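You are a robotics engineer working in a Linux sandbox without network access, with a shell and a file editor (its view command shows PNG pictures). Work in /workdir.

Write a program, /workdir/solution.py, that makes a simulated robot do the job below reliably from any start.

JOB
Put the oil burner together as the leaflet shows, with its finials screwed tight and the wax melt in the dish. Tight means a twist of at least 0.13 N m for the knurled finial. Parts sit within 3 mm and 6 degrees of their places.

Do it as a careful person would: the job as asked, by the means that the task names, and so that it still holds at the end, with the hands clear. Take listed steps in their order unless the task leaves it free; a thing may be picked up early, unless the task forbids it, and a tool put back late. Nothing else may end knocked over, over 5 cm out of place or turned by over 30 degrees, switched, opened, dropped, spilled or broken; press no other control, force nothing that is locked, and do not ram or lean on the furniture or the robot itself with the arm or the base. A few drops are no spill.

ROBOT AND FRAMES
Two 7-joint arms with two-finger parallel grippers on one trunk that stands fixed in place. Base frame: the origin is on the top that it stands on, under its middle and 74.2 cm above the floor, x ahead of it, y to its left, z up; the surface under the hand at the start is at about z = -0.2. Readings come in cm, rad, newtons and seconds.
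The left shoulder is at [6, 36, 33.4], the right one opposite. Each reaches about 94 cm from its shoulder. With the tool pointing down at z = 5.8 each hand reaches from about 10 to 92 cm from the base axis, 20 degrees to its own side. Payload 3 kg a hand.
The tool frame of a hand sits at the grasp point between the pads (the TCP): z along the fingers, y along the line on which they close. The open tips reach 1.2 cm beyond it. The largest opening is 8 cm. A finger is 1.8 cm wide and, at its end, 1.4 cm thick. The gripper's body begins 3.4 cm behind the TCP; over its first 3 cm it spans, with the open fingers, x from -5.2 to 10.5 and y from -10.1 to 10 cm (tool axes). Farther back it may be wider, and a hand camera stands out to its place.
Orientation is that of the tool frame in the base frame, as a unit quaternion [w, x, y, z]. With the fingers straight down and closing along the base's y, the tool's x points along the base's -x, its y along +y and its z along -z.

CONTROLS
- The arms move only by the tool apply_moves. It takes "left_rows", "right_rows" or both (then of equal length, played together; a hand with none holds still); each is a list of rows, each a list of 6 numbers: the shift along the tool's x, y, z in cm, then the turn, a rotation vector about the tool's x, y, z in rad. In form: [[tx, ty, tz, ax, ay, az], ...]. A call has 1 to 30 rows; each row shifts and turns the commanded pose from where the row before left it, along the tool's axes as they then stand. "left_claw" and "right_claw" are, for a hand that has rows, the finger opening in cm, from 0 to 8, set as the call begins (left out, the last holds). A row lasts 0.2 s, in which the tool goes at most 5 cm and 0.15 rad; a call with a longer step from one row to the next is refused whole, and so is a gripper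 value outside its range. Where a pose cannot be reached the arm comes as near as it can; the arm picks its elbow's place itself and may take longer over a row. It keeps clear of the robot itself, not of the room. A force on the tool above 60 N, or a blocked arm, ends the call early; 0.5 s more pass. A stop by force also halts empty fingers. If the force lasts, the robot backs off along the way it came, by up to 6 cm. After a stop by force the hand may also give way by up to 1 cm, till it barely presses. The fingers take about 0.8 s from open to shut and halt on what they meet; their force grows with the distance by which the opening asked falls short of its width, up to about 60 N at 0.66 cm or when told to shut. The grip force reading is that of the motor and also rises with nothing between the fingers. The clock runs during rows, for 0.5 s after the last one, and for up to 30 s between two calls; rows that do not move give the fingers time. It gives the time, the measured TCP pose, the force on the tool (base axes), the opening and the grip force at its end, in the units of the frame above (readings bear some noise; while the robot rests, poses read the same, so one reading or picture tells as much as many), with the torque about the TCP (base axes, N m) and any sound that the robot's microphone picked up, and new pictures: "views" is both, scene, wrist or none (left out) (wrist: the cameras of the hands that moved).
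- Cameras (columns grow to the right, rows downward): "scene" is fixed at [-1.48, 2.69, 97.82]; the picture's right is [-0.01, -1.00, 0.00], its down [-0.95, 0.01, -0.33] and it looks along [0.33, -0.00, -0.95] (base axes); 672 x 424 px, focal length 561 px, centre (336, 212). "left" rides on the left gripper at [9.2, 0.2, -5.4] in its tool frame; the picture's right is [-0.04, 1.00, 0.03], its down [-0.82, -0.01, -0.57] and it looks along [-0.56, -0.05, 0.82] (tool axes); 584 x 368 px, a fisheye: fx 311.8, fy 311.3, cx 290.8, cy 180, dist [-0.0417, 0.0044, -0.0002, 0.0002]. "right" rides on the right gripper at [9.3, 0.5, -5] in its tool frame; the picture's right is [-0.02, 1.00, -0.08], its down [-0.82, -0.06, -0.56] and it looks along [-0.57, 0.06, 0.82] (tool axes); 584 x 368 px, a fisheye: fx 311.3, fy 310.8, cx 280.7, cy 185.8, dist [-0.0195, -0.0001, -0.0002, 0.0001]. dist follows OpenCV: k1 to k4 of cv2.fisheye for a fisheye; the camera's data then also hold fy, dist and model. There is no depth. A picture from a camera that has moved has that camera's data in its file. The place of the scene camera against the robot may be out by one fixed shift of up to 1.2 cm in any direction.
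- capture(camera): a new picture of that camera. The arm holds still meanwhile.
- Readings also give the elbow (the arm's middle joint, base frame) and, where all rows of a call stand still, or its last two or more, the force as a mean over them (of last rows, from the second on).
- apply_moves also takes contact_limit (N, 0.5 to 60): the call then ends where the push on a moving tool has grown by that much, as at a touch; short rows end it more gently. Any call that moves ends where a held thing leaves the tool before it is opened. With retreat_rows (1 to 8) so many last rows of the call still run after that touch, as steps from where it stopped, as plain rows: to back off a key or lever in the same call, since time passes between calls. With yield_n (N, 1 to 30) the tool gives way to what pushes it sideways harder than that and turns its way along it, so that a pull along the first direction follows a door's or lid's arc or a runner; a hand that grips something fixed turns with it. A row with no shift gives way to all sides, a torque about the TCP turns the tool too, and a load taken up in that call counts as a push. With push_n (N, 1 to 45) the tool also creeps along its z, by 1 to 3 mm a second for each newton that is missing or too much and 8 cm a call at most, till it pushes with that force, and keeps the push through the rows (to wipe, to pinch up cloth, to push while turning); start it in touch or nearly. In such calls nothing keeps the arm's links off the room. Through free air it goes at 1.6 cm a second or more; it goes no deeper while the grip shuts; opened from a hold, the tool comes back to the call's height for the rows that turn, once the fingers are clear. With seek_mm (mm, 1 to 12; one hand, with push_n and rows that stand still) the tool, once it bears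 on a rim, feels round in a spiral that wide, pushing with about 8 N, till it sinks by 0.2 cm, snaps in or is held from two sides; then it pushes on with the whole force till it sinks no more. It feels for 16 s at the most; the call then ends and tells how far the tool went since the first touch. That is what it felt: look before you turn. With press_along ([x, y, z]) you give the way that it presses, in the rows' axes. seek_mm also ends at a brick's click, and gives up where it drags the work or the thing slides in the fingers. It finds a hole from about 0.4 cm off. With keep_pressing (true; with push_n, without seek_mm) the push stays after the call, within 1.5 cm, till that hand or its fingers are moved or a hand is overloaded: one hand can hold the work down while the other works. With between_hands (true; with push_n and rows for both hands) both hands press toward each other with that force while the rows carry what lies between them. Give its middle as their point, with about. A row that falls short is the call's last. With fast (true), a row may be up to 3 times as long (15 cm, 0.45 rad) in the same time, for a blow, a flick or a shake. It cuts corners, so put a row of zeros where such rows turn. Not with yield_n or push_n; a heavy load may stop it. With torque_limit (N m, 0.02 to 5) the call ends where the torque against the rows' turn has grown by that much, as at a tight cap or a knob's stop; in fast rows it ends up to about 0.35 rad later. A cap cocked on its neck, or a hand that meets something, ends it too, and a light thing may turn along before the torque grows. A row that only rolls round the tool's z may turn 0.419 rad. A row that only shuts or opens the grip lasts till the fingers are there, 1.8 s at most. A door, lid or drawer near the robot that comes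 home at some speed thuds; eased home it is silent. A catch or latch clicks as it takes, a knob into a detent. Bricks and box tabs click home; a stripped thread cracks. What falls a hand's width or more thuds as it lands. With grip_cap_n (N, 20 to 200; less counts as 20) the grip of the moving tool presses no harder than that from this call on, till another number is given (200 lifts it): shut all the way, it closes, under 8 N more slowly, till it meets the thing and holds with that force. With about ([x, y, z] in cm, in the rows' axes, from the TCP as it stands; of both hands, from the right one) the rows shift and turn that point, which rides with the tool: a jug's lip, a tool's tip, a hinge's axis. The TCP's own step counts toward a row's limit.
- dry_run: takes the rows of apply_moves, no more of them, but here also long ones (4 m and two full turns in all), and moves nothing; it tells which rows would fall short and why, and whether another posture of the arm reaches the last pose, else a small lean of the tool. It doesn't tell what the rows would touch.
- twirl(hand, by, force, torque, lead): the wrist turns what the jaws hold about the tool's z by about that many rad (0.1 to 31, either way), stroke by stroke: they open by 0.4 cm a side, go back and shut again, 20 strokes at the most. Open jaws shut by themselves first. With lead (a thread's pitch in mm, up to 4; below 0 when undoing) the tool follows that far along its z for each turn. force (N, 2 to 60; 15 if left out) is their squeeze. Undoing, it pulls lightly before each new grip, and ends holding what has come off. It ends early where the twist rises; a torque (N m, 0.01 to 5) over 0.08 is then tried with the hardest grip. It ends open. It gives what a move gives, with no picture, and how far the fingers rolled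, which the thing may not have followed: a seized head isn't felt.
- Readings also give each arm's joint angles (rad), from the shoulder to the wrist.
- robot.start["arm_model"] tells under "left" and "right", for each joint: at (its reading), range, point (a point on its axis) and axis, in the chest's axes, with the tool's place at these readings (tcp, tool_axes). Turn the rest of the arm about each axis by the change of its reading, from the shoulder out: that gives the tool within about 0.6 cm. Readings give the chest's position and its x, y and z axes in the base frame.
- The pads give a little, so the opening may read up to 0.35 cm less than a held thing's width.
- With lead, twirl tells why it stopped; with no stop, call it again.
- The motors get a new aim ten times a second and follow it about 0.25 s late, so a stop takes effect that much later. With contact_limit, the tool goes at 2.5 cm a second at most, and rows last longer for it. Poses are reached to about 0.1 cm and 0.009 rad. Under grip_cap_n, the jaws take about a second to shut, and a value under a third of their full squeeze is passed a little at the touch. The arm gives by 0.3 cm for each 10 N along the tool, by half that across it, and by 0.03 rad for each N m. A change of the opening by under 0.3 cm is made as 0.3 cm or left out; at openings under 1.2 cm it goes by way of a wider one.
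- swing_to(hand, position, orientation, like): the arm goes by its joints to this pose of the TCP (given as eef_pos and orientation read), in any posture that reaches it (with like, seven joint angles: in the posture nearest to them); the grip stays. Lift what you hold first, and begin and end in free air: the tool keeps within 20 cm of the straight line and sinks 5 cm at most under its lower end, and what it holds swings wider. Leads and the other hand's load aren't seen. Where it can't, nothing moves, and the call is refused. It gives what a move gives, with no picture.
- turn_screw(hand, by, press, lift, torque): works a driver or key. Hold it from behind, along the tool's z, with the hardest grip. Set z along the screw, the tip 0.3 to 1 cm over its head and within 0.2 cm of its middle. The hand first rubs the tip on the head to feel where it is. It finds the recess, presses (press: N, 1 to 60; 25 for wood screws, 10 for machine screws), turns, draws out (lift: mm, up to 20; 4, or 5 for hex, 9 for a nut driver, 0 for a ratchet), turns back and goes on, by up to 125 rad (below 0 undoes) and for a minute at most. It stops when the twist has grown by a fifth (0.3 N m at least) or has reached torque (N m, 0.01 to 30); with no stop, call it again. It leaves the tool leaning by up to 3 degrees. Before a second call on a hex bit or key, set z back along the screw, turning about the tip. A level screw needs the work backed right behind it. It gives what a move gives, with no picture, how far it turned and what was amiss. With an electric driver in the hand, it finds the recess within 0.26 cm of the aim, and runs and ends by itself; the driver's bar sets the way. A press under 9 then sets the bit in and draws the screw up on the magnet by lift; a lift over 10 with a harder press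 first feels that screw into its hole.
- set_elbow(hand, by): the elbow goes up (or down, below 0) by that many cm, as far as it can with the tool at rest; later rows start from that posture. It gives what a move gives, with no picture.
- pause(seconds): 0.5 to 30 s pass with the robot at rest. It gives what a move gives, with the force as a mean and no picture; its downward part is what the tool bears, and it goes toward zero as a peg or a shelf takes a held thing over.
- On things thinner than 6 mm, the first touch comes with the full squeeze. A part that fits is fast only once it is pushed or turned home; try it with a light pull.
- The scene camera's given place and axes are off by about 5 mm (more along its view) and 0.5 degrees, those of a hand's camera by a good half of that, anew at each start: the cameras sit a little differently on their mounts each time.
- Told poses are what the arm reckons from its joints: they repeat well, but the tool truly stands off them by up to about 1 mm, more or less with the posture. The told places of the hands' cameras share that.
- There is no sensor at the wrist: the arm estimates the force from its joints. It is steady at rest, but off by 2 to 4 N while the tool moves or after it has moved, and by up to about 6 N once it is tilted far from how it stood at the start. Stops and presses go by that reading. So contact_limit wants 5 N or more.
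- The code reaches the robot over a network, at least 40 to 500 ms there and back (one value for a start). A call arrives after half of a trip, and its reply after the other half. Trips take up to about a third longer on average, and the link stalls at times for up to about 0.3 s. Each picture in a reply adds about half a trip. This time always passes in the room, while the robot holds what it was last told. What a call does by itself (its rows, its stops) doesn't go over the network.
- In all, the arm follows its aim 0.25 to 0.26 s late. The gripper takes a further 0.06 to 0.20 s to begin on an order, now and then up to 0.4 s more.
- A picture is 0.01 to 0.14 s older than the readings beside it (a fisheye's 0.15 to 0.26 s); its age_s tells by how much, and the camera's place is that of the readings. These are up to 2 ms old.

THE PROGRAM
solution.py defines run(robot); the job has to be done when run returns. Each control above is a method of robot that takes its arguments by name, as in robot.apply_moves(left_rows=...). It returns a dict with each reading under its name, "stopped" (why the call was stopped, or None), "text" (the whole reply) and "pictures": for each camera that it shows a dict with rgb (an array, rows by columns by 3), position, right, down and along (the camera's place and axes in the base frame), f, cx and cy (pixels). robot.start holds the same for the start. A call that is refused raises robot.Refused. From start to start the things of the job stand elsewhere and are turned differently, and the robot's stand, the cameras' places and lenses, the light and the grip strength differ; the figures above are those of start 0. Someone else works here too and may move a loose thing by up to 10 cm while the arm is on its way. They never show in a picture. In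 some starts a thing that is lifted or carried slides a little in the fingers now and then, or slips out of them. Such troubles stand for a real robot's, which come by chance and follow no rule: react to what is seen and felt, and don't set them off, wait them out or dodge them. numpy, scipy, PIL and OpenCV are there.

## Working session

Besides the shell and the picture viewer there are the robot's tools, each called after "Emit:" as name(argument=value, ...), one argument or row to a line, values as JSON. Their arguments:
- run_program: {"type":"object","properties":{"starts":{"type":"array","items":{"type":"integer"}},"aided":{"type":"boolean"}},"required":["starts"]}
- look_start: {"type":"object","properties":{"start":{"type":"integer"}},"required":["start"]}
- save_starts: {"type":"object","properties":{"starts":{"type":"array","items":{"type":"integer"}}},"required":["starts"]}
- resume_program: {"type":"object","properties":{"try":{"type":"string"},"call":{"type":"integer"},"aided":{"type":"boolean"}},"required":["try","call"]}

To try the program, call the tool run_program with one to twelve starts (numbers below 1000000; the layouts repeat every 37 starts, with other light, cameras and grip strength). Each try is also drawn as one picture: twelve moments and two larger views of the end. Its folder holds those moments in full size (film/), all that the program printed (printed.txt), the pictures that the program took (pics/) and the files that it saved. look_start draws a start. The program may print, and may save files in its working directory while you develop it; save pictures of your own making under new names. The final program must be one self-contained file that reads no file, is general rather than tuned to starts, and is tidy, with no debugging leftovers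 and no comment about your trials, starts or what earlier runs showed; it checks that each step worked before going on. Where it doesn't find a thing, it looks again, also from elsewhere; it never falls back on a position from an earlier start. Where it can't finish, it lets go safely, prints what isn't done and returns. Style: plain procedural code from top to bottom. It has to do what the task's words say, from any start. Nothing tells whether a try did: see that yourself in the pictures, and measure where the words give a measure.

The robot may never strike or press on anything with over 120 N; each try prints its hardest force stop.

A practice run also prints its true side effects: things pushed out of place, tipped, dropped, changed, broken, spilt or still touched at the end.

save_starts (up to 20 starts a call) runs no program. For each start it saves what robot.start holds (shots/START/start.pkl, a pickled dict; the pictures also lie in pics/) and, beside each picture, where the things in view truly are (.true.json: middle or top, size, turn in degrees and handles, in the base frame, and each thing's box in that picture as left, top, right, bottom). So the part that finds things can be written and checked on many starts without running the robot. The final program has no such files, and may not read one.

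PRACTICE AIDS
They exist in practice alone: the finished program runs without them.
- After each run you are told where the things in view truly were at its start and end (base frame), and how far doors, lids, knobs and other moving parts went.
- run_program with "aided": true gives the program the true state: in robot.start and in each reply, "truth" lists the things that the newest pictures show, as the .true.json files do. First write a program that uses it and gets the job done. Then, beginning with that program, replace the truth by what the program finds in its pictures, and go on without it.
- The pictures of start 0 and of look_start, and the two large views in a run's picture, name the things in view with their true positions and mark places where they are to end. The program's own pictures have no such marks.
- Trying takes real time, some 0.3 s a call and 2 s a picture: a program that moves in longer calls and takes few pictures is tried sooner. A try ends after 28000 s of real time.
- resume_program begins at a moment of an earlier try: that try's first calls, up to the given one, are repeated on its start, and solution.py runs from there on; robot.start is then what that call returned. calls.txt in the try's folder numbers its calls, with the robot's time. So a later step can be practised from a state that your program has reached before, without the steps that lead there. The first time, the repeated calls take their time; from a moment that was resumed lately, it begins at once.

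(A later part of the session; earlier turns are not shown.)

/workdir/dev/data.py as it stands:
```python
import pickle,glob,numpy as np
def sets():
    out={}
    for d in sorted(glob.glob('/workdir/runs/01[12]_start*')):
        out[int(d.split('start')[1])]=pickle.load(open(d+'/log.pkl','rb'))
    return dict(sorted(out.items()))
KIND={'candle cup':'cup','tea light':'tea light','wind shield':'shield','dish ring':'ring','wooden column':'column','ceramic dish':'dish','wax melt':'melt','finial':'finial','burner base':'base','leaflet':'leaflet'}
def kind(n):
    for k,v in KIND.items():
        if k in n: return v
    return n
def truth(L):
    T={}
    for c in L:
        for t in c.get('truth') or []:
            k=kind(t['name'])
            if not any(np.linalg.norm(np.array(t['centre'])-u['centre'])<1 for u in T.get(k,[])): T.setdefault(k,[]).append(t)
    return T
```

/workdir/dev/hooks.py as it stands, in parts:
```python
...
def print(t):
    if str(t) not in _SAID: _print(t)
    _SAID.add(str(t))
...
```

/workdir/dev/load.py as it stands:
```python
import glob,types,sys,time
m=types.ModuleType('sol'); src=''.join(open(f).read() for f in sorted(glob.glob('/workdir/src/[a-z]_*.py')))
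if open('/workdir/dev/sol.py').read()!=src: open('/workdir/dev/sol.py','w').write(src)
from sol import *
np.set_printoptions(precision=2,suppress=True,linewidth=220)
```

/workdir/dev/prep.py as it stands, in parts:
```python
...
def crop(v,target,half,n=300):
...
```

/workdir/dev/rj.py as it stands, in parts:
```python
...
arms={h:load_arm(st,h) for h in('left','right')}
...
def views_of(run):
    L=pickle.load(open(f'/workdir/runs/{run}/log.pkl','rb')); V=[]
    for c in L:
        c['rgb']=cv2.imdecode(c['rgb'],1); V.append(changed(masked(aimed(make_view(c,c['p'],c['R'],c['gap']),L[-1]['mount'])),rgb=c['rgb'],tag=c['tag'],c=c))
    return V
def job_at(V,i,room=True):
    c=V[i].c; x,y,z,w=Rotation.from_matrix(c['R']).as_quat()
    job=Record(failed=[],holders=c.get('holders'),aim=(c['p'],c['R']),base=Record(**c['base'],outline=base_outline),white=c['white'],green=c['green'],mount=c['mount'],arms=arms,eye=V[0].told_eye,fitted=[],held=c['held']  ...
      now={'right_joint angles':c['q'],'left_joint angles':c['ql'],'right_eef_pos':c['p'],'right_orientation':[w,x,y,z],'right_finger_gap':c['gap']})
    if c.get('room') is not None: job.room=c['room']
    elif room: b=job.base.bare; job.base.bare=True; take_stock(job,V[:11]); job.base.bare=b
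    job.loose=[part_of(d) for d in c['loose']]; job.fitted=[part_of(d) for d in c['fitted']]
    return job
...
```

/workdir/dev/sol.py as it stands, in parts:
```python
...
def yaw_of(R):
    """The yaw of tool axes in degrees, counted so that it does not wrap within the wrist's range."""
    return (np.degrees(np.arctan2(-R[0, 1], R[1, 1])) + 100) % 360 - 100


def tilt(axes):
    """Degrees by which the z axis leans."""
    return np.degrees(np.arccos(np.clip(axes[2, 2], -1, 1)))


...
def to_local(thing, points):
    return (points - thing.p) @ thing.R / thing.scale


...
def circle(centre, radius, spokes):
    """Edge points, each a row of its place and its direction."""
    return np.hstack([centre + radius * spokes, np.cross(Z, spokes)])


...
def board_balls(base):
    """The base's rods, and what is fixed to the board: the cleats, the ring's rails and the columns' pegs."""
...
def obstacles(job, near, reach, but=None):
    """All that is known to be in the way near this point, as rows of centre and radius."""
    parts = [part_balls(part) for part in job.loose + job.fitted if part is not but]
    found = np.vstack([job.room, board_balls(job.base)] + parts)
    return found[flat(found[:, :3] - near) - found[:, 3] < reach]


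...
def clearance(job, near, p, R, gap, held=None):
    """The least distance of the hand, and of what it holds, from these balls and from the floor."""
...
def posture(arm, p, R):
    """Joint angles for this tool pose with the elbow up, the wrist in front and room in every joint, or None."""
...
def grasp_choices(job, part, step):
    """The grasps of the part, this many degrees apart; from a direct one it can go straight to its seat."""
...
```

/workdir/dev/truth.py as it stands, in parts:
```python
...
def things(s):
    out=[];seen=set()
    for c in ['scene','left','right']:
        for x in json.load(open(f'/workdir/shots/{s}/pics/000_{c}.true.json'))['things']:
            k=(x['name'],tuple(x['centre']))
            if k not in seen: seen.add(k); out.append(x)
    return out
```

```bash
cd /workdir && cat dev/lg.sh; grep -n "ring" runs/020_start1/log.txt | cut -c1-200 | head -40; echo; grep -n "SETBACK\|SHORT" runs/020_start30/log.txt | cut -c1-220
```

```text
#!/bin/bash
cat /workdir/runs/$1/${2:-log}.txt | sed 's/array//g; s/np.float64//g; s/\([ \[-]\)0\./\1./g; s/  */ /g; s/\[ /[/g; s/ \]/]/g'
2:     ring[35.95 10.28  1.55] t0 c0.81 e0.88 err[ 1.05 -0.12  0.55] T0 
15:     ring[35.94 10.43  1.07] t0 c0.91 e0.73 err[1.04 0.03 0.07] T0 
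107:410   sight #45 ring[35.96 10.39  1.07] t0 c0.82 e0.84 err[ 1.06 -0.01  0.07] T0
108:422   sight #46 ring[35.94 10.37  1.02] t0 c0.82 e0.76 err[ 1.04 -0.03  0.02] T0
109:426   sight #47 ring[35.95 10.35  1.  ] t0 c0.72 e0.73 err[ 1.05 -0.05 -0.  ] T0
110:430   sight #48 ring[35.93 10.37  0.99] t0 c0.68 e0.73 err[ 1.03 -0.03 -0.01] T0
111:433   sight #49 ring[35.92 10.36  1.  ] t0 c0.81 e0.78 err[ 1.02 -0.04  0.  ] T0
112:437   sight #50 ring[35.94 10.35  1.  ] t0 c0.82 e0.83 err[ 1.04 -0.05  0.  ] T0
113:441   sight #51 ring[35.93 10.38  1.  ] t0 c0.81 e0.83 err[ 1.03 -0.02  0.  ] T0
114:441 SETBACK close_in there is no grasp of the ring
115:454   sight #52 ring[35.92 10.35  1.  ] t0 c0.82 e0.76 err[ 1.02 -0.05  0.  ] T0
116:458   sight #53 ring[35.94 10.37  1.02] t0 c0.74 e0.73 err[ 1.04 -0.03  0.02] T0
117:461   sight #54 ring[35.93 10.33  1.03] t0 c0.68 e0.75 err[ 1.03 -0.07  0.03] T0
118:465   sight #55 ring[35.93 10.35  1.02] t0 c0.81 e0.80 err[ 1.03 -0.05  0.02] T0
119:468   sight #56 ring[35.94 10.35  1.01] t0 c0.82 e0.84 err[ 1.04 -0.05  0.01] T0
120:472   sight #57 ring[35.93 10.38  1.02] t0 c0.82 e0.82 err[ 1.03 -0.02  0.02] T0
121:485   sight #58 ring[35.94 10.35  1.02] t0 c0.82 e0.80 err[ 1.04 -0.05  0.02] T0
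122:485 SETBACK close_in there is no grasp of the ring
123:489   sight #59 ring[35.93 10.36  1.02] t0 c0.73 e0.75 err[ 1.03 -0.04  0.02] T0
124:493   sight #60 ring[35.92 10.35  1.  ] t0 c0.70 e0.73 err[ 1.02 -0.05 -0.  ] T0
125:496   sight #61 ring[35.93 10.33  1.01] t0 c0.81 e0.78 err[ 1.03 -0.07  0.01] T0
126:500   sight #62 ring[35.92 10.37  1.01] t0 c0.82 e0.83 err[ 1.02 -0.03  0.01] T0
127:504   sight #63 ring[35.93 10.35  1.  ] t0 c0.82 e0.84 err[ 1.03 -0.05 -0.  ] T0
128:517   sight #64 ring[35.93 10.35  1.  ] t0 c0.82 e0.80 err[ 1.03 -0.05 -0.  ] T0
129:522   sight #65 ring[35.92 10.35  1.  ] t0 c0.73 e0.72 err[ 1.02 -0.05 -0.  ] T0
130:522 SETBACK close_in there is no grasp of the ring
131:526   sight #66 ring[35.93 10.33  1.  ] t0 c0.70 e0.73 err[ 1.03 -0.07 -0.  ] T0
132:530   sight #67 ring[35.94 10.33  1.  ] t0 c0.81 e0.81 err[ 1.04 -0.07  0.  ] T0
133:533   sight #68 ring[35.91 10.36  0.98] t0 c0.82 e0.80 err[ 1.01 -0.04 -0.02] T0
134:537   sight #69 ring[35.93 10.33  0.98] t0 c0.82 e0.81 err[ 1.03 -0.07 -0.02] T0
135:550   sight #70 ring[35.9  10.36  0.99] t0 c0.82 e0.81 err[ 1.   -0.04 -0.01] T0
136:554   sight #71 ring[35.97 10.35  0.97] t0 c0.74 e0.74 err[ 1.07 -0.05 -0.03] T0
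137:557   sight #72 ring[35.94 10.39  0.97] t0 c0.70 e0.72 err[ 1.04 -0.01 -0.03] T0
138:557 SETBACK close_in there is no grasp of the ring
139:561   sight #73 ring[35.92 10.36  0.99] t0 c0.81 e0.78 err[ 1.02 -0.04 -0.01] T0
140:564   sight #74 ring[35.9  10.32  0.97] t0 c0.82 e0.80 err[ 1.   -0.08 -0.03] T0
141:568   sight #75 ring[35.94 10.37  1.  ] t0 c0.82 e0.83 err[ 1.04 -0.03  0.  ] T0
142:581   sight #76 ring[35.97 10.34  0.99] t0 c0.82 e0.80 err[ 1.07 -0.06 -0.01] T0
143:585   sight #77 ring[36.   10.37  1.  ] t0 c0.74 e0.75 err[ 1.1  -0.03  0.  ] T0
144:588   sight #78 ring[35.94 10.35  1.  ] t0 c0.55 e0.74 err[ 1.04 -0.05  0.  ] T0

30:112 SETBACK play the cup slipped out of the fingers
67:276 SETBACK close_in the shield is no longer where it was
101:420 SETBACK close_in the column is no longer where it was
185:1062 SETBACK pick_up the fingers missed the finial
189:1078   SHORT l short: row 4 (row 4: the arm would meet the robot's body; short by 1.0 cm and 0.0 rad; no clear posture reaches the last pose from here; it does wit
190:1078 SETBACK pick_up the arm does not reach the finial this way
194:1091   SHORT l short: row 4 (row 4: the arm would meet the robot's body; short by 1.1 cm and 0.0 rad; no clear posture reaches the last pose from here; it does wit
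195:1091 SETBACK pick_up the arm does not reach the finial this way
199:1104   SHORT l short: row 4 (row 4: the arm would meet the robot's body; short by 1.1 cm and 0.0 rad; no clear posture reaches the last pose from here; it does wit
200:1104 SETBACK pick_up the arm does not reach the finial this way
204:1118   SHORT l short: row 4 (row 4: the arm would meet the robot's body; short by 1.1 cm and 0.0 rad; no clear posture reaches the last pose from here; it does wit
205:1118 SETBACK pick_up the arm does not reach the finial this way
209:1131   SHORT l short: row 4 (row 4: the arm would meet the robot's body; short by 1.1 cm and 0.0 rad; no clear posture reaches the last pose from here; it does wit
210:1131 SETBACK pick_up the arm does not reach the finial this way
214:1144   SHORT l short: row 4 (row 4: the arm would meet the robot's body; short by 1.1 cm and 0.0 rad; no clear posture reaches the last pose from here; it does wit
215:1144 SETBACK pick_up the arm does not reach the finial this way
219:1157   SHORT l short: row 4 (row 4: the arm would meet the robot's body; short by 1.2 cm and 0.0 rad; no clear posture reaches the last pose from here; it does wit
220:1157 SETBACK pick_up the arm does not reach the finial this way
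224:1169   SHORT l short: row 4 (row 4: the arm would meet the robot's body; short by 1.0 cm and 0.0 rad; no clear posture reaches the last pose from here; it does wit
225:1169 SETBACK pick_up the arm does not reach the finial this way
229:1182   SHORT l short: row 4 (row 4: the arm would meet the robot's body; short by 1.0 cm and 0.0 rad; no clear posture reaches the last pose from here; it does wit
230:1182 SETBACK pick_up the arm does not reach the finial this way
234:1195   SHORT l short: row 4 (row 4: the arm would meet the robot's body; short by 1.1 cm and 0.0 rad; no clear posture reaches the last pose from here; it does wit
235:1195 SETBACK pick_up the arm does not reach the finial this way
239:1208   SHORT l short: row 4 (row 4: the arm would meet the robot's body; short by 1.0 cm and 0.0 rad; no clear posture reaches the last pose from here; it does wit
240:1208 SETBACK pick_up the arm does not reach the finial this way
```

```bash
cd /workdir && cat dev/rj.py dev/ed.py; sed -n 176,194p runs/020_start30/log.txt | cut -c1-260; grep -n "close_in\|travel" runs/020_start1/trace.txt | awk '$2>405 && $2<445' | cut -c1-260
```

```text
# rebuild a job from a run's log
from prep import *
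import sys,os
st=pickle.load(open('/workdir/shots/0/start.pkl','rb'))
arms={h:load_arm(st,h) for h in('left','right')}
def part_of(d):
    p=Record(**d,outline=ring_outline if d['name']=='ring' else round_outline); return changed(p,rest=p)
def views_of(run):
    L=pickle.load(open(f'/workdir/runs/{run}/log.pkl','rb')); V=[]
    for c in L:
        c['rgb']=cv2.imdecode(c['rgb'],1); V.append(changed(masked(aimed(make_view(c,c['p'],c['R'],c['gap']),L[-1]['mount'])),rgb=c['rgb'],tag=c['tag'],c=c))
    return V
def job_at(V,i,room=True):
    c=V[i].c; x,y,z,w=Rotation.from_matrix(c['R']).as_quat()
    job=Record(failed=[],holders=c.get('holders'),aim=(c['p'],c['R']),base=Record(**c['base'],outline=base_outline),white=c['white'],green=c['green'],mount=c['mount'],arms=arms,eye=V[0].told_eye,fitted=[],held=c['held'] and part_of(c['held']),
      now={'right_joint angles':c['q'],'left_joint angles':c['ql'],'right_eef_pos':c['p'],'right_orientation':[w,x,y,z],'right_finger_gap':c['gap']})
    if c.get('room') is not None: job.room=c['room']
    elif room: b=job.base.bare; job.base.bare=True; take_stock(job,V[:11]); job.base.bare=b
    job.loose=[part_of(d) for d in c['loose']]; job.fitted=[part_of(d) for d in c['fitted']]
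    return job
def explain(job,p,R):
    here, gap = pose(job), job.now["right_finger_gap"]
    near = obstacles(job, (here[0] + p) / 2, flat(here[0] - p) / 2 + 35)
    print('from',here[0],np.array(job.now['right_joint angles']),'to',p,posture(arms['right'],p,R),clearance(job, near, *here, gap, job.held), clearance(job, near, p, R, gap, job.held))
    for height in (0, 16, 21, 27, 35, 42):
        stops = [raised(job, *end, height) for end in (here, (p, R)) if end[0][2] < height - 1]
        path = path_through(job, stops + [(p, R)])
        if path is None: print(height,None); continue
        c=[clearance(job, near, *step[1:], gap, job.held) for step in path]; i=np.argmin(c)
        print(height,round(c[i],2),i,len(c),path[i][1],round(arm_clearance(job, near, [step[0] for step in path]),2))
import json
def pic_view(run,n,V0,gap):
    f=f'/workdir/runs/{run}/pics/{n:03d}_right'; c=json.load(open(f+'.json')); c['rgb']=cv2.imread(f+'.png')[...,::-1].copy()
    A=np.array([c['right'],c['down'],c['along']]); R=turn(turn_of(A.T@V0[0].told_axes)); p=np.array(c['position'])-R@V0[0].told_eye
    return changed(masked(aimed(make_view(c,p,R,gap),V0[-1].c['mount'])),rgb=c['rgb'])
def rep(f,a,b,n=1):
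    p='/workdir/src/'+f; s=open(p).read(); assert s.count(a)>=1,(f,a); assert n!=1 or s.count(a)==1,('many',f,a); open(p,'w').write(s.replace(a,b))
def fn(f,name,new):
    import re
    p='/workdir/src/'+f; s=open(p).read(); a=s.index('def '+name+'('); m=re.search(r'\n\n\n(?=\S)',s[a:]); b=a+m.start() if m else len(s.rstrip('\n'))
    s=s[:a]+new.strip('\n')+s[b:] if new.strip() else s[:a].rstrip('\n')+s[b:]
    open(p,'w').write(s)
880   lower 0.07
886   base True [0.03 0.   0.  ] 0.99
886 SEAT #77 (True, array([ 0.  , -0.01,  0.19]), 'finial[25.77  4.38 10.2 ] t0 c0.38 e0.47 err[ 0.07 -0.02 -0.4 ] T0')
1036 SCREWED
1038   base True [0.01 0.05 0.  ] 0.93
1038 SEAT #78 (True, array([-0.01, -0.01, -0.03]), 'finial[25.78  4.43  9.97] t0 c0.63 e0.60 err[ 0.08 -0.07 -0.03] T0')
1044   sight #79 finial[ 25.29 -33.33   0.23] t0 c0.69 e0.75 err[ 0.19 -0.13  0.03] T0
1053   sight #80 finial[ 25.13 -33.26   0.23] t0 c0.79 e0.78 err[ 0.03 -0.06  0.03] T0
1053 GRASP finial[ 25.14 -33.28   0.23] t0 c0.84 e0.71 err[ 0.04 -0.08  0.03] T0 direct True room 1.50 tilt 20.00 cost 3.05
1062 SETBACK pick_up the fingers missed the finial
1074   sight #81 finial[ 17.86 -35.33   0.23] t0 c0.73 e0.62 err[-0.04 -0.13  0.03] T0
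1078   sight #82 finial[ 17.83 -35.25   0.23] t0 c0.84 e0.60 err[-0.07 -0.05  0.03] T0
1078 GRASP finial[ 17.86 -35.25   0.23] t0 c0.86 e0.61 err[-0.04 -0.05  0.03] T0 direct False room 0.92 tilt 50.00 cost 7.68
1078   SHORT l short: row 4 (row 4: the arm would meet the robot's body; short by 1.0 cm and 0.0 rad; no clear posture reaches the last pose from here; it does wit
1078 SETBACK pick_up the arm does not reach the finial this way
1087   sight #83 finial[ 17.7  -35.23   0.23] t0 c0.82 e0.73 err[-0.2  -0.03  0.03] T0
1091   sight #84 finial[ 17.8  -35.21   0.23] t0 c0.84 e0.66 err[-0.1  -0.01  0.03] T0
1091 GRASP finial[ 17.72 -35.21   0.23] t0 c0.87 e0.72 err[-0.18 -0.01  0.03] T0 direct False room 0.80 tilt 50.00 cost 12.13
1091   SHORT l short: row 4 (row 4: the arm would meet the robot's body; short by 1.1 cm and 0.0 rad; no clear posture reaches the last pose from here; it does wit
204:204 406.5 travel/follow  7[24.07 -3.48  7.05 -0.    0.01 -0.15] {} p[35.94  9.83 10.47] q[-1.35 -0.53  2.37  2.2   0.63  0.65 -3.63] F[1.4 0.4 0.4] M[-0.2   0.05  0.19] g2.09 []
205:205 407.8 close_in/travel set_elbow 1[0 0 0 0 0 0] {'hand': 'right', 'by': 2.117688232893279} p[35.94  9.82 10.46] q[-1.68 -0.41  2.69  2.22  0.34  0.57 -3.44] F[-0.4  1.   0.7] M[-0.22 -0.15  0.08] g2.09 []
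206:206 409.2 close_in/set_gap  1[0. 0. 0. 0. 0. 0.] {'right_claw': 8.0, 'grip_cap_n': 25} p[35.94  9.82 10.45] q[-1.68 -0.41  2.69  2.22  0.34  0.57 -3.44] F[-0.4  1.   0.7] M[-0.22 -0.15  0.07] g7.99 []
207:207 409.9 close_in/look  1[0. 0. 0. 0. 0. 0.] {'views': 'wrist'} p[35.94  9.82 10.45] q[-1.68 -0.41  2.69  2.22  0.34  0.57 -3.44] F[-0.4  1.   0.7] M[-0.21 -0.15  0.08] g7.99 []
208:208 416.8 travel/follow  30[ 0.09 -0.35  0.04 -0.    0.    3.58] {} p[36.38 10.17 10.42] q[-1.07 -0.81  2.04  2.13  1.    0.86 -0.27] F[ 2.1  3.8 -0.9] M[-0.41  0.26  0.07] g7.99 []
209:209 419.8 travel/follow  12[-0.19  0.14  0.01  0.   -0.    1.4 ] {} p[36.66 10.29 10.42] q[-1.02 -0.92  1.96  2.11  1.1   0.96  1.08] F[ 3.2 -0.2  0.5] M[-0.08  0.31  0.02] g7.99 []
210:210 421.6 close_in/travel set_elbow 1[0 0 0 0 0 0] {'hand': 'right', 'by': 9.35596691443898} p[36.63 10.32 10.42] q[-1.75 -0.42  2.75  2.19  0.29  0.58  1.57] F[ 0.7  0.9 -0.8] M[-0.17  0.07  0.04] g7.99 []
211:211 422.4 close_in/look  1[0. 0. 0. 0. 0. 0.] {'views': 'wrist'} p[36.63 10.32 10.4 ] q[-1.75 -0.42  2.75  2.19  0.29  0.58  1.57] F[ 0.6  0.9 -0.9] M[-0.16  0.04  0.03] g7.99 []
212:212 425.1 travel/follow  9[ 0.48  0.5   0.03 -0.   -0.   -1.05] {} p[36.32 10.96 10.43] q[-1.49 -0.5   2.5   2.17  0.52  0.63  0.38] F[ 0.2  0.2 -0.5] M[-0.08  0.08 -0.03] g7.99 []
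213:213 425.9 close_in/look  1[0. 0. 0. 0. 0. 0.] {'views': 'wrist'} p[36.33 10.94 10.42] q[-1.49 -0.5   2.5   2.17  0.52  0.63  0.38] F[ 0.5  0.2 -0.8] M[-0.05  0.09 -0.03] g7.99 []
214:214 428.9 travel/follow  9[ 0.49  0.46  0.02  0.    0.   -1.05] {} p[35.66 10.92 10.4 ] q[-1.49 -0.48  2.52  2.18  0.49  0.61 -0.64] F[1.6 0.9 1.2] M[-0.09  0.19  0.06] g7.99 []
215:215 429.7 close_in/look  1[0. 0. 0. 0. 0. 0.] {'views': 'wrist'} p[35.66 10.93 10.4 ] q[-1.49 -0.48  2.52  2.18  0.49  0.61 -0.64] F[1.6 0.8 1.1] M[-0.09  0.21  0.06] g7.99 []
216:216 432.7 travel/follow  9[ 0.46  0.47 -0.01 -0.    0.   -1.05] {} p[35.24 10.38 10.41] q[-1.49 -0.47  2.52  2.21  0.49  0.6  -1.69] F[0.6 0.9 1.2] M[-0.13 -0.08  0.23] g7.99 []
217:217 433.4 close_in/look  1[0. 0. 0. 0. 0. 0.] {'views': 'wrist'} p[35.23 10.41 10.4 ] q[-1.49 -0.47  2.52  2.21  0.49  0.6  -1.69] F[1.  1.1 1.5] M[-0.15 -0.03  0.16] g7.99 []
218:218 436.5 travel/follow  9[ 0.48  0.48  0.   -0.   -0.   -1.05] {} p[35.56  9.77 10.4 ] q[-1.51 -0.45  2.53  2.22  0.47  0.59 -2.73] F[ 1.6 -0.6 -0.5] M[0.13 0.16 0.16] g7.99 []
219:219 437.2 close_in/look  1[0. 0. 0. 0. 0. 0.] {'views': 'wrist'} p[35.56  9.79 10.41] q[-1.51 -0.45  2.53  2.22  0.47  0.59 -2.73] F[ 1.9 -0.9 -0.5] M[0.15 0.21 0.18] g7.99 []
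220:220 440.2 travel/follow  9[ 0.48  0.49  0.   -0.   -0.   -1.05] {} p[36.31  9.74 10.45] q[-1.79 -0.4   2.79  2.22  0.26  0.56 -3.65] F[3.1 1.7 1.3] M[-0.24  0.3   0.14] g7.99 []
221:221 441.0 close_in/look  1[0. 0. 0. 0. 0. 0.] {'views': 'wrist'} p[36.3   9.75 10.44] q[-1.79 -0.4   2.79  2.22  0.26  0.56 -3.64] F[2.1 1.5 0.5] M[-0.19  0.14  0.18] g7.99 []
```

```bash
cd /workdir/dev && cat prep.py | head -40; cat > x.py <<'E'
from rj import *
V=views_of('020_start1')
for i in (47,48,49,50):
    job=job_at(V,i); part=[p for p in job.loose if p.name=='ring'][0]
    print(i,part.p,tilt(part.R),np.degrees(np.arctan2(part.R[1,0],part.R[0,0])),yaw_of(V[i].R),V[i].p)
    near=obstacles(job, part.p, 40, but=part)
    for c in grasp_choices(job,part,10):
        p,R=c.poses[0]
        print('  ',round(yaw_of(R)),round(c.cost,2),p,[round(clearance(job,near,*x,8),2) for x in c.poses],posture(arms['right'],p,R), c.poses[-1][0])
E
python3 x.py
```

```text
from load import *
from data import *
from mont import mont
CAL=pickle.load(open('/workdir/dev/calib.pkl','rb'))
def prep(s,left=True):
    L=pickle.load(open(glob.glob(f'/workdir/runs/01[12]_start{s}')[0]+'/log.pkl','rb'))
    white,m,p,R,sc=CAL[s]; base=Record(p=p,R=R,scale=sc,outline=base_outline,bare=True); V=[]
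    mk=lambda c,m: changed(masked(aimed(make_view(c,c['p'],c['R'],c['gap']),m)),tag=c['tag'].replace('light','tea light'),rgb=c['rgb'],hand=c['hand'])
    V=[mk(c,m) for c in L if c['hand']=='right']
    if left:
        W=[mk(c,np.zeros(6)) for c in L if c['hand']=='left']; wl=median_tint(W,grid(np.arange(7,14),np.arange(-20,21),-.4))
        b,ml=calibrate(W,base); ml[:3]+=(base.p-b.p)@W[0].R
        V+=[changed(masked(aimed(v,ml)),tint=v.tint-wl+white) for v in W[1:3]]
    return V,base,white,truth(L)
def crop(v,target,half,n=300):
    z=unit(np.array(target,float)-v.eye); x=unit(np.cross(z,Z)); y=np.cross(z,x)
    g=np.linspace(-half,half,n); P=np.array(target)+g[None,:,None]*x+g[:,None,None]*y
    uv=pixels(v,P).astype(np.float32)
    im=cv2.remap(v.rgb,uv[...,0],uv[...,1],cv2.INTER_CUBIC)[...,::-1].copy()
    im=(255*(im/255.)**.7).astype(np.uint8)
    def to(Q):
        d=Q-v.eye; d=d/(d@z)[:,None]*((target-v.eye)@z); return (np.c_[d@x,d@y]/half+1)*(n-1)/2
    return im,to

def draw(v,part,half=None,n=300,txt=''):
    im,to=crop(v,to_world(part,Z*part.height/2),half or np.hypot(part.radius*(1.5 if part.name=='ring' else 1),part.height/2)*1.25,n)
    for q in to(to_world(part,trace(v,part)[0])): cv2.circle(im,tuple(np.round(q).astype(int)),1,(0,0,255),-1)
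    cv2.putText(im,txt,(3,14),0,.5,(0,255,255),1)
    return im
def from_truth(k,t,base):
    z=base.p[2]-1.5*base.scale
    if t['foot_top_z'][0]<z-.4: z-=.85*base.scale
    return make_part(k,np.r_[t['centre'][:2],z],np.eye(3),base.scale)
47 [35.94 10.36  0.8 ] 8.537736462515939e-07 59.137149789117544 14.931734279515155 [36.33 10.94 10.42]
   59 0.0 [36.05 10.53  1.55] [np.float64(-0.49), np.float64(1.51), np.float64(3.51), np.float64(6.01)] [ 1.    0.6  -0.    2.16  0.01  0.38 -0.04] [36.05 10.53  8.05]
   119 0.0 [36.04 10.19  1.55] [np.float64(-0.49), np.float64(1.51), np.float64(3.51), np.float64(6.01)] [ 1.01  0.6  -0.01  2.17  0.02  0.38 -1.1 ] [36.04 10.19  8.05]
   179 0.0 [35.75 10.36  1.55] [np.float64(0.05), np.float64(1.56), np.float64(3.53), np.float64(5.77)] [ 0.98  0.6   0.02  2.17 -0.03  0.38 -2.11] [35.75 10.36  8.05]
   239 0.0 [36.05 10.53  1.55] [np.float64(-0.49), np.float64(1.51), np.float64(3.51), np.float64(6.01)] [ 0.99  0.6   0.01  2.16 -0.01  0.38 -3.17] [36.05 10.53  8.05]
   -61 0.0 [36.04 10.19  1.55] [np.float64(-0.49), np.float64(1.51), np.float64(3.51), np.float64(6.01)] [ 1.29  0.62 -0.26  2.16  0.38  0.41  1.79] [36.04 10.19  8.05]
   -1 0.0 [35.75 10.36  1.55] [np.float64(0.05), np.float64(1.56), np.float64(3.53), np.float64(5.77)] [ 1.    0.6   0.    2.17 -0.    0.37  1.02] [35.75 10.36  8.05]
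48 [35.95 10.35  0.8 ] 0.0 59.13618394813735 75.04637334210904 [35.66 10.93 10.4 ]
   59 0.0 [36.05 10.52  1.55] [np.float64(-0.5), np.float64(1.5), np.float64(3.5), np.float64(6.0)] [ 1.    0.6  -0.    2.16  0.01  0.38 -0.04] [36.05 10.52  8.05]
   119 0.0 [36.04 10.18  1.55] [np.float64(-0.5), np.float64(1.5), np.float64(3.5), np.float64(6.0)] [ 1.01  0.6  -0.01  2.17  0.02  0.38 -1.1 ] [36.04 10.18  8.05]
   179 0.0 [35.75 10.35  1.55] [np.float64(0.04), np.float64(1.55), np.float64(3.53), np.float64(5.77)] [ 0.98  0.6   0.02  2.17 -0.03  0.37 -2.11] [35.75 10.35  8.05]
   239 0.0 [36.05 10.52  1.55] [np.float64(-0.5), np.float64(1.5), np.float64(3.5), np.float64(6.0)] [ 0.99  0.6   0.01  2.16 -0.01  0.38 -3.17] [36.05 10.52  8.05]
   -61 0.0 [36.04 10.18  1.55] [np.float64(-0.5), np.float64(1.5), np.float64(3.5), np.float64(6.0)] [ 1.29  0.62 -0.26  2.16  0.38  0.41  1.79] [36.04 10.18  8.05]
   -1 0.0 [35.75 10.35  1.55] [np.float64(0.04), np.float64(1.55), np.float64(3.53), np.float64(5.77)] [ 1.    0.6   0.    2.17 -0.    0.37  1.02] [35.75 10.35  8.05]
49 [35.94 10.36  0.81] 0.0 59.139213072463804 135.2272272681243 [35.23 10.41 10.4 ]
   59 0.0 [36.04 10.52  1.56] [np.float64(-0.49), np.float64(1.51), np.float64(3.51), np.float64(6.01)] [ 1.    0.6  -0.    2.16  0.01  0.38 -0.04] [36.04 10.52  8.06]
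   119 0.0 [36.04 10.19  1.56] [np.float64(-0.49), np.float64(1.51), np.float64(3.51), np.float64(6.01)] [ 1.01  0.6  -0.01  2.17  0.02  0.38 -1.1 ] [36.04 10.19  8.06]
   179 0.0 [35.75 10.36  1.56] [np.float64(0.04), np.float64(1.56), np.float64(3.54), np.float64(5.77)] [ 0.98  0.59  0.02  2.17 -0.03  0.38 -2.11] [35.75 10.36  8.06]
   239 0.0 [36.04 10.52  1.56] [np.float64(-0.49), np.float64(1.51), np.float64(3.51), np.float64(6.01)] [ 0.99  0.6   0.01  2.16 -0.01  0.38 -3.17] [36.04 10.52  8.06]
   -61 0.0 [36.04 10.19  1.56] [np.float64(-0.49), np.float64(1.51), np.float64(3.51), np.float64(6.01)] [ 1.29  0.62 -0.26  2.16  0.38  0.41  1.79] [36.04 10.19  8.06]
   -1 0.0 [35.75 10.36  1.56] [np.float64(0.04), np.float64(1.56), np.float64(3.54), np.float64(5.77)] [ 1.    0.59  0.    2.17 -0.    0.37  1.02] [35.75 10.36  8.06]
50 [35.94 10.35  0.81] 0.0 59.111229392086706 194.8186334055291 [35.56  9.79 10.41]
   59 0.0 [36.04 10.52  1.56] [np.float64(-0.49), np.float64(1.51), np.float64(3.51), np.float64(6.01)] [ 1.    0.6  -0.01  2.16  0.01  0.38 -0.04] [36.04 10.52  8.06]
   119 0.0 [36.03 10.18  1.56] [np.float64(-0.49), np.float64(1.51), np.float64(3.51), np.float64(6.01)] [ 1.01  0.59 -0.01  2.17  0.02  0.38 -1.1 ] [36.03 10.18  8.06]
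   179 0.0 [35.74 10.36  1.56] [np.float64(0.04), np.float64(1.56), np.float64(3.54), np.float64(5.78)] [ 0.98  0.59  0.02  2.17 -0.02  0.37 -2.11] [35.74 10.36  8.06]
   239 0.0 [36.04 10.52  1.56] [np.float64(-0.49), np.float64(1.51), np.float64(3.51), np.float64(6.01)] [ 0.99  0.6   0.01  2.16 -0.01  0.38 -3.17] [36.04 10.52  8.06]
   -61 0.0 [36.03 10.18  1.56] [np.float64(-0.49), np.float64(1.51), np.float64(3.51), np.float64(6.01)] [ 1.29  0.62 -0.26  2.16  0.38  0.41  1.79] [36.03 10.18  8.06]
   -1 0.0 [35.74 10.36  1.56] [np.float64(0.04), np.float64(1.56), np.float64(3.54), np.float64(5.78)] [ 1.    0.59  0.    2.17 -0.    0.37  1.02] [35.74 10.36  8.06]
```

```bash
cd /workdir/dev && cat truth.py | head -20; cat > x.py <<'E'
from rj import *
V=views_of('020_start1')
ims=[]
for i in (45,47,48,49,50,51):
    job=job_at(V,i); part=[p for p in job.loose if p.name=='ring'][0]
    im,to=crop(V[i],part.p,7,400)
    b=board_balls(job.base)
    for q in to(b[:,:3]+.35*Z): cv2.circle(im,tuple(np.round(q).astype(int)),1,(0,0,255),-1)
    ims.append(im); print(to_local(job.base,part.p),job.base.scale)
cv2.imwrite('/workdir/v/a.png',np.vstack([np.hstack(ims[:3]),np.hstack(ims[3:])]))
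from truth import things
for s in range(37):
    T=things(s)
    T=T if isinstance(T,list) else list(T.values())
    r=[t for t in T if 'ring' in t['name']]; b=[t for t in T if 'burner base' in t['name']]
    if r and b: print(s,r[0],b[0]); break
E
python3 x.py
```

```text
import json
def things(s):
    out=[];seen=set()
    for c in ['scene','left','right']:
        for x in json.load(open(f'/workdir/shots/{s}/pics/000_{c}.true.json'))['things']:
            k=(x['name'],tuple(x['centre']))
            if k not in seen: seen.add(k); out.append(x)
    return out
[ 9.35 18.69 -0.41] 0.9765746899929466
[ 9.45 18.57 -0.48] 0.9765746899929466
[ 9.46 18.57 -0.49] 0.9765746899929466
[ 9.45 18.57 -0.48] 0.9765746899929466
[ 9.44 18.57 -0.48] 0.9765746899929466
[ 9.44 18.57 -0.48] 0.9765746899929466
6 {'name': 'brass dish ring', 'centre': [40.0, 27.4, 1.1], 'size': [10.3, 9.5, 0.4], 'yaw': 79.0, 'tilt': 0, 'foot_top_z': [0.9, 1.3], 'box': [211, 147, 262, 196]} {'name': 'marble burner base', 'centre': [29.8, 8.6, 5.1], 'size': [12.3, 12.3, 10.3], 'yaw': -95.0, 'tilt': 0, 'foot_top_z': [-0.1, 10.2], 'box': [282, 192, 360, 273]}
```

View /workdir/v/a.png

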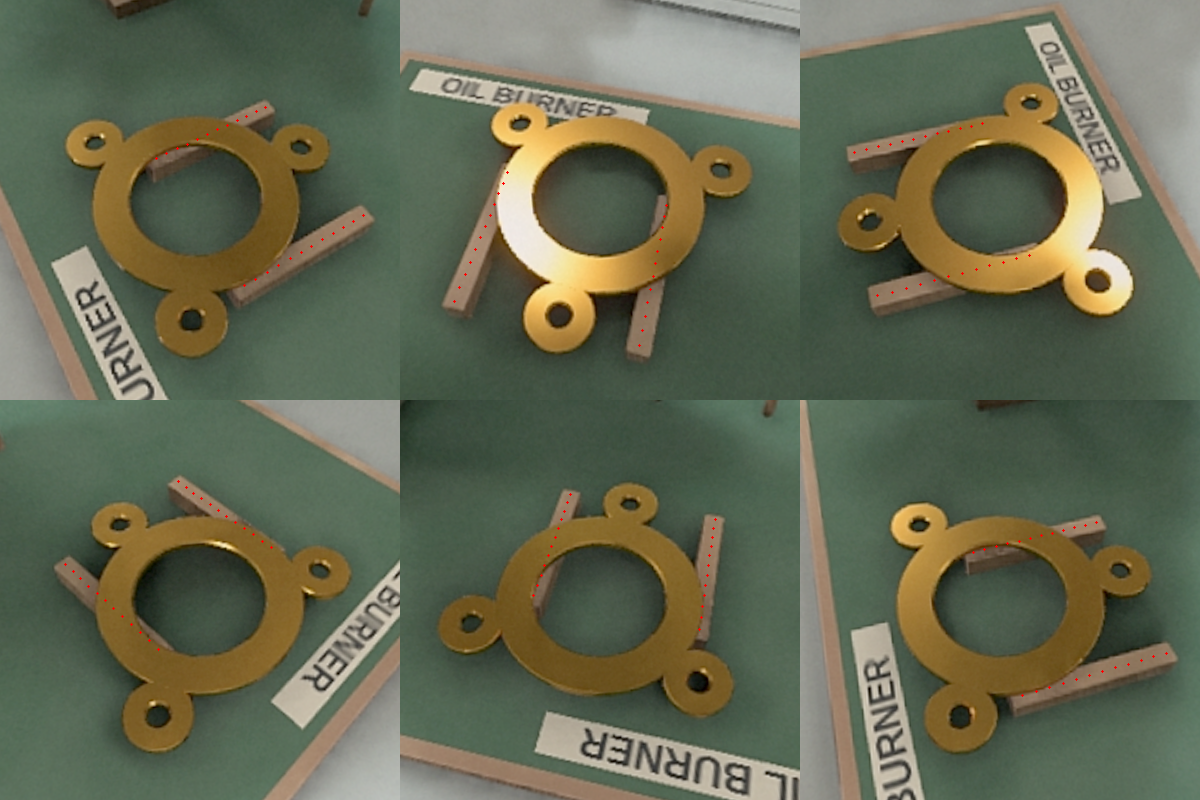

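```bash
cd /workdir && for s in 18 20 16; do echo "== $s"; dev/lg.sh 020_start$s | grep -B7 -A5 "SETBACK" | cut -c1-230; done
```

```text
== 18
608 stop [26.32 8.21 12.41] [-1.5, -.2, -1.2] ['contact_limit'] []
608 lower .65
618 stop [25.89 7.53 11.74] [-1.8, -1.3, -1.5] ['push_n', 'seek_mm', 'press_along'] ['the right tool went since the first touch: [-.49, -.71, -.67]']
620 stop [25.89 7.53 11.74] [-1.0, -.2, -.7] ['contact_limit'] []
620 lower -.02
624 base True [-.02 -.05 .] .88
624 SEAT #53 (True, ([. , -.01, .26]), 'finial[26.26 8.05 10.95] t0 c0.08 e0.47 err[.46 .65 -.05] T4')
636 SETBACK screw_down the finial is not on its rod
640 base True [. .11 .] .91
651 base True [. .04 .] .88
654 base True [-. . .] .91
654 SEAT #56 (False, ([.2 , .13, -.4]), 'finial[25.97 8.26 10.17] t27 c0.51 e0.57 err[-7.13 3.66 -.53] T0')
660 sight #57 finial[25.88 8.28 10.17] t27 c0.62 e0.61 err[-7.22 3.68 -.53] T0
== 20
794 SHORT l short: row 1, 2, 3, 4, 5, 6, 7, 8, 9, 10 (row 1: the arm would meet the robot's body; short by 4.0 cm and .0 rad; another posture of the arm reache
799 grip #54 [. . .] [. . .] finial[27.77 5.36 12.54] t0 c0.89 e0.69 err[-.03 .06 -.06] T0
799 base True [-.04 -.07 .] .89
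802 stop [27.79 5.3 10.97] [.8, 1.6, 2.3] ['contact_limit'] []
802 lower .08
806 base True [-.02 -.03 .] .88
806 SEAT #55 (True, ([-.01, -.01, .3]), 'finial[27.68 5.21 10.18] t0 c0.44 e0.57 err[-.12 -.09 -.32] T0')
978 SETBACK screw_down the finial does not come tight
980 base True [-.03 .02 .] .91
980 SEAT #56 (True, ([.02, -.02, .11]), 'finial[27.69 5.2 9.99] t1 c0.40 e0.66 err[-.11 -.1 .09] T0')
1044 stop [27.68 5.26 10.4] [-1.4, .3, .7] ['torque_limit'] []
1132 SCREWED
1132 base True [.1 -.02 .] .87
1132 SEAT #57 (True, ([. , -. , .01]), 'finial[27.76 5.22 9.88] t0 c0.51 e0.73 err[-.04 -.08 -.02] T0')
1138 sight #58 dish[46.71 -25.25 .15] t0 c0.88 e0.80 err[.01 -.05 -.05] T0
1141 sight #59 dish[46.72 -25.25 .15] t0 c0.82 e0.78 err[.02 -.05 -.05] T0
1141 GRASP dish[46.71 -25.25 .15] t0 c0.89 e0.78 err[.01 -.05 -.05] T0 direct True room 1.50 tilt .00 cost .25
1146 stop [46.78 -25.25 2.4] [.6, .2, 1.8] ['contact_limit'] []
1151 SETBACK pick_up the fingers missed the dish
1158 sight #60 dish[42.16 -25.5 .15] t0 c0.84 e0.76 err[.06 -. -.05] T0
1164 sight #61 dish[42.14 -25.47 .15] t0 c0.87 e0.71 err[.04 .03 -.05] T0
1164 GRASP dish[42.16 -25.49 .15] t0 c0.90 e0.73 err[.06 .01 -.05] T0 direct True room 1.50 tilt 10.00 cost .23
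1174 held 5.32 dish[42.92 -25.52 6.65] t0 c0.90 e0.73 err[.02 -.02 -.05] T0
1179 grip #62 [. . .] [. . .] dish[29.61 9.2 13.74] t0 c0.90 e0.73 err[.01 . -.06] T0
== 16
125 lower .17
131 base True [.03 .01 .] .80
131 SEAT #15 (True, ([.01, -.01, -.08]), 'cup[27.27 -8.41 3.] t0 c0.67 e0.63 err[.07 -.01 -.2] T0')
138 sight #16 tea light[26.47 -22.16 1.53] t0 c0.43 e0.71 err[-.03 .04 -.07] T0
146 sight #17 tea light[26.49 -22.27 1.53] t0 c0.46 e0.66 err[-.01 -.07 -.07] T0
146 GRASP tea light[26.52 -22.18 1.53] t0 c0.44 e0.70 err[.02 .02 -.07] T0 direct True room 1.50 tilt 10.00 cost 2.30
146 SHORT l short: row 3, 4 (row 3: the arm would meet the robot's body; short by 1.5 cm and .0 rad; another posture of the arm reaches the last pose)
146 SETBACK pick_up the arm does not reach the tea light this way
150 sight #18 tea light[26.53 -22.2 1.53] t0 c0.48 e0.80 err[.03 . -.07] T0
156 sight #19 tea light[26.44 -22.22 1.53] t0 c0.47 e0.73 err[-.06 -.02 -.07] T0
156 GRASP tea light[26.5 -22.21 1.53] t0 c0.50 e0.74 err[. -.01 -.07] T0 direct True room 1.50 tilt 10.00 cost 3.39
167 held 3.32 tea light[27.3 -22.32 7.97] t0 c0.50 e0.74 err[. -.02 -.03] T0
174 grip #20 [. . .] [. . .] tea light[27.25 -8.35 13.4] t0 c0.50 e0.74 err[-.05 -.05 -.] T0
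--
636 grip #51 [. . .] [. . .] finial[41.61 -3.71 5.7] t90 c0.91 e0.78 err[-.09 -.01 .1] T90
643 stop [41.39 -3.55 2.73] [-1.7, -1.0, .8] ['contact_limit'] []
643 lower .07
647 ASIDE finial[41.6 -3.64 1.77] t90 c0.91 e0.78 err[-.1 .06 .07] T90
654 sight #52 finial[41.73 -3.76 1.77] t90 c0.85 e0.70 err[.03 -.06 .07] T90
660 sight #53 finial[41.79 -3.67 1.77] t90 c0.85 e0.76 err[.09 .03 .07] T90
660 GRASP finial[41.75 -3.7 1.77] t90 c0.91 e0.68 err[.05 . .07] T90 direct False room 1.37 tilt 10.06 cost 11.87
671 SETBACK play the finial slipped out of the fingers
677 sight #54 finial[45.96 -10.08 .86] t116 c0.67 e0.57 err[.06 .02 .06] T118
688 sight #55 finial[45.94 -9.91 .94] t0 c0.75 e0.59 err[.04 .19 .14] T118
692 sight #56 finial[45.93 -10.08 .86] t116 c0.85 e0.77 err[.03 .02 .06] T118
692 GRASP finial[45.92 -10.09 .88] t119 c0.82 e0.66 err[.02 .01 .08] T118 direct False room .73 tilt .00 cost 17.81
703 held 2.21 finial[45.93 -10.12 7.47] t0 c0.82 e0.66 err[-.07 .18 .07] T118
--
724 sight #58 finial[42.98 -3.51 1.93] t9 c0.72 e0.68 err[-.02 .09 .23] T118
729 sight #59 finial[43.05 -3.68 1.76] t116 c0.84 e0.77 err[.05 -.08 .06] T118
733 sight #60 finial[43.07 -3.64 1.69] t116 c0.84 e0.77 err[.07 -.04 -.01] T118
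733 GRASP finial[43.09 -3.63 1.67] t116 c0.93 e0.79 err[.09 -.03 -.03] T118 direct False room 1.50 tilt 20.00 cost 16.60
739 stop [43.59 -3.59 3.55] [-2.8, -.4, .9] ['contact_limit'] []
741 stop [43.41 -3.65 3.08] [-3.0, -.5, 1.8] ['contact_limit'] []
743 stop [43.43 -3.66 3.06] [-1.8, -1.4, .0] ['contact_limit'] []
743 SETBACK pick_up the hand met something on its way
752 sight #61 finial[43.06 -3.62 1.67] t116 c0.82 e0.69 err[.06 -.02 -.03] T118
760 sight #62 finial[42.96 -3.68 1.49] t104 c0.64 e0.51 err[-.04 -.08 -.21] T118
760 GRASP finial[43.06 -3.6 1.62] t119 c0.80 e0.65 err[.06 -. -.08] T118 direct False room 1.50 tilt 10.00 cost 16.76
773 SETBACK play the finial slipped out of the fingers
805 stock #69 [27.26 -8.4 2.23] 1.00 [.14 .19 -.53 . -. .] 
 dish[49.12 -36.69 .89] t0 c0.96 e0.70 err[.02 .01 -.01] T0 
 melt[29.87 -46.03 .76] t0 c0.96 e0.86 err[.07 .07 -.04] T0 
 finial[40.89 -6.36 1.87] t92 c0.88 e0.61 err[.09 .04 .17] T90 
 finial[40.97 -3.52 1.84] t90 c0.91 e0.51 err[-.03 -.02 .14] T90
--
844 stop [39.43 -12.52 2.78] [-1.4, .2, 1.7] ['contact_limit'] []
844 lower .20
848 ASIDE finial[39.12 -12.75 1.9] t90 c0.86 e0.74 err[.12 -.05 .2] T90
857 sight #72 finial[39.12 -12.8 1.9] t90 c0.82 e0.66 err[.12 -.1 .2] T90
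861 sight #73 finial[39.14 -12.58 1.9] t90 c0.84 e0.74 err[.14 .12 .2] T90
861 GRASP finial[38.98 -12.68 1.69] t89 c0.90 e0.77 err[-.02 .02 -.01] T90 direct False room 1.37 tilt 11.38 cost 14.63
872 held 1.81 finial[39.9 -12.21 8.12] t89 c0.90 e0.77 err[. -.01 .02] T90
874 SETBACK play the finial slipped out of the fingers
880 sight #74 finial[41.12 -3.48 1.84] t90 c0.85 e0.76 err[.12 .02 .14] T90
884 sight #75 finial[40.94 -3.59 1.72] t90 c0.81 e0.59 err[-.06 -.09 .02] T90
890 sight #76 finial[40.97 -3.56 1.67] t93 c0.85 e0.73 err[-.03 -.06 -.03] T90
890 GRASP finial[40.97 -3.53 1.68] t93 c0.93 e0.73 err[-.03 -.03 -.02] T90 direct False room 1.50 tilt 6.54 cost 15.35
901 held 1.81 finial[40.85 -4.06 8.09] t92 c0.93 e0.73 err[.05 .04 -.11] T90
--
1204 grip #94 [. . .] [. . .] finial[40.39 -6.7 6.11] t25 c0.91 e0.69 err[-.01 -. .01] T26
1210 stop [40.35 -6.08 2.42] [-1.6, .1, 1.3] ['contact_limit'] []
1210 lower .05
1214 ASIDE finial[40.34 -6.26 1.79] t0 c0.91 e0.69 err[.04 .24 -.01] T0
1222 sight #95 finial[40.32 -6.45 1.79] t0 c0.84 e0.80 err[.02 .05 -.01] T0
1225 sight #96 finial[40.29 -6.44 1.79] t0 c0.84 e0.75 err[-.01 .06 -.01] T0
1225 GRASP finial[40.3 -6.44 1.79] t0 c0.90 e0.76 err[. .06 -.01] T0 direct True room 1.50 tilt .00 cost .05
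1236 SETBACK play the finial slipped out of the fingers
1267 stock #103 [27.3 -8.42 2.23] 1.00 [.14 .19 -.53 . -. .] 
 dish[49.11 -36.67 .89] t0 c0.96 e0.71 err[.01 .03 -.01] T0 
 melt[29.87 -46.02 .76] t0 c0.96 e0.85 err[.07 .08 -.04] T0 
 finial[40.47 -6.66 1.79] t0 c0.94 e0.63 err[.07 -.06 -.01] T0
1277 sight #103 finial[40.47 -6.64 1.79] t0 c0.83 e0.74 err[.07 -.04 -.01] T0
```

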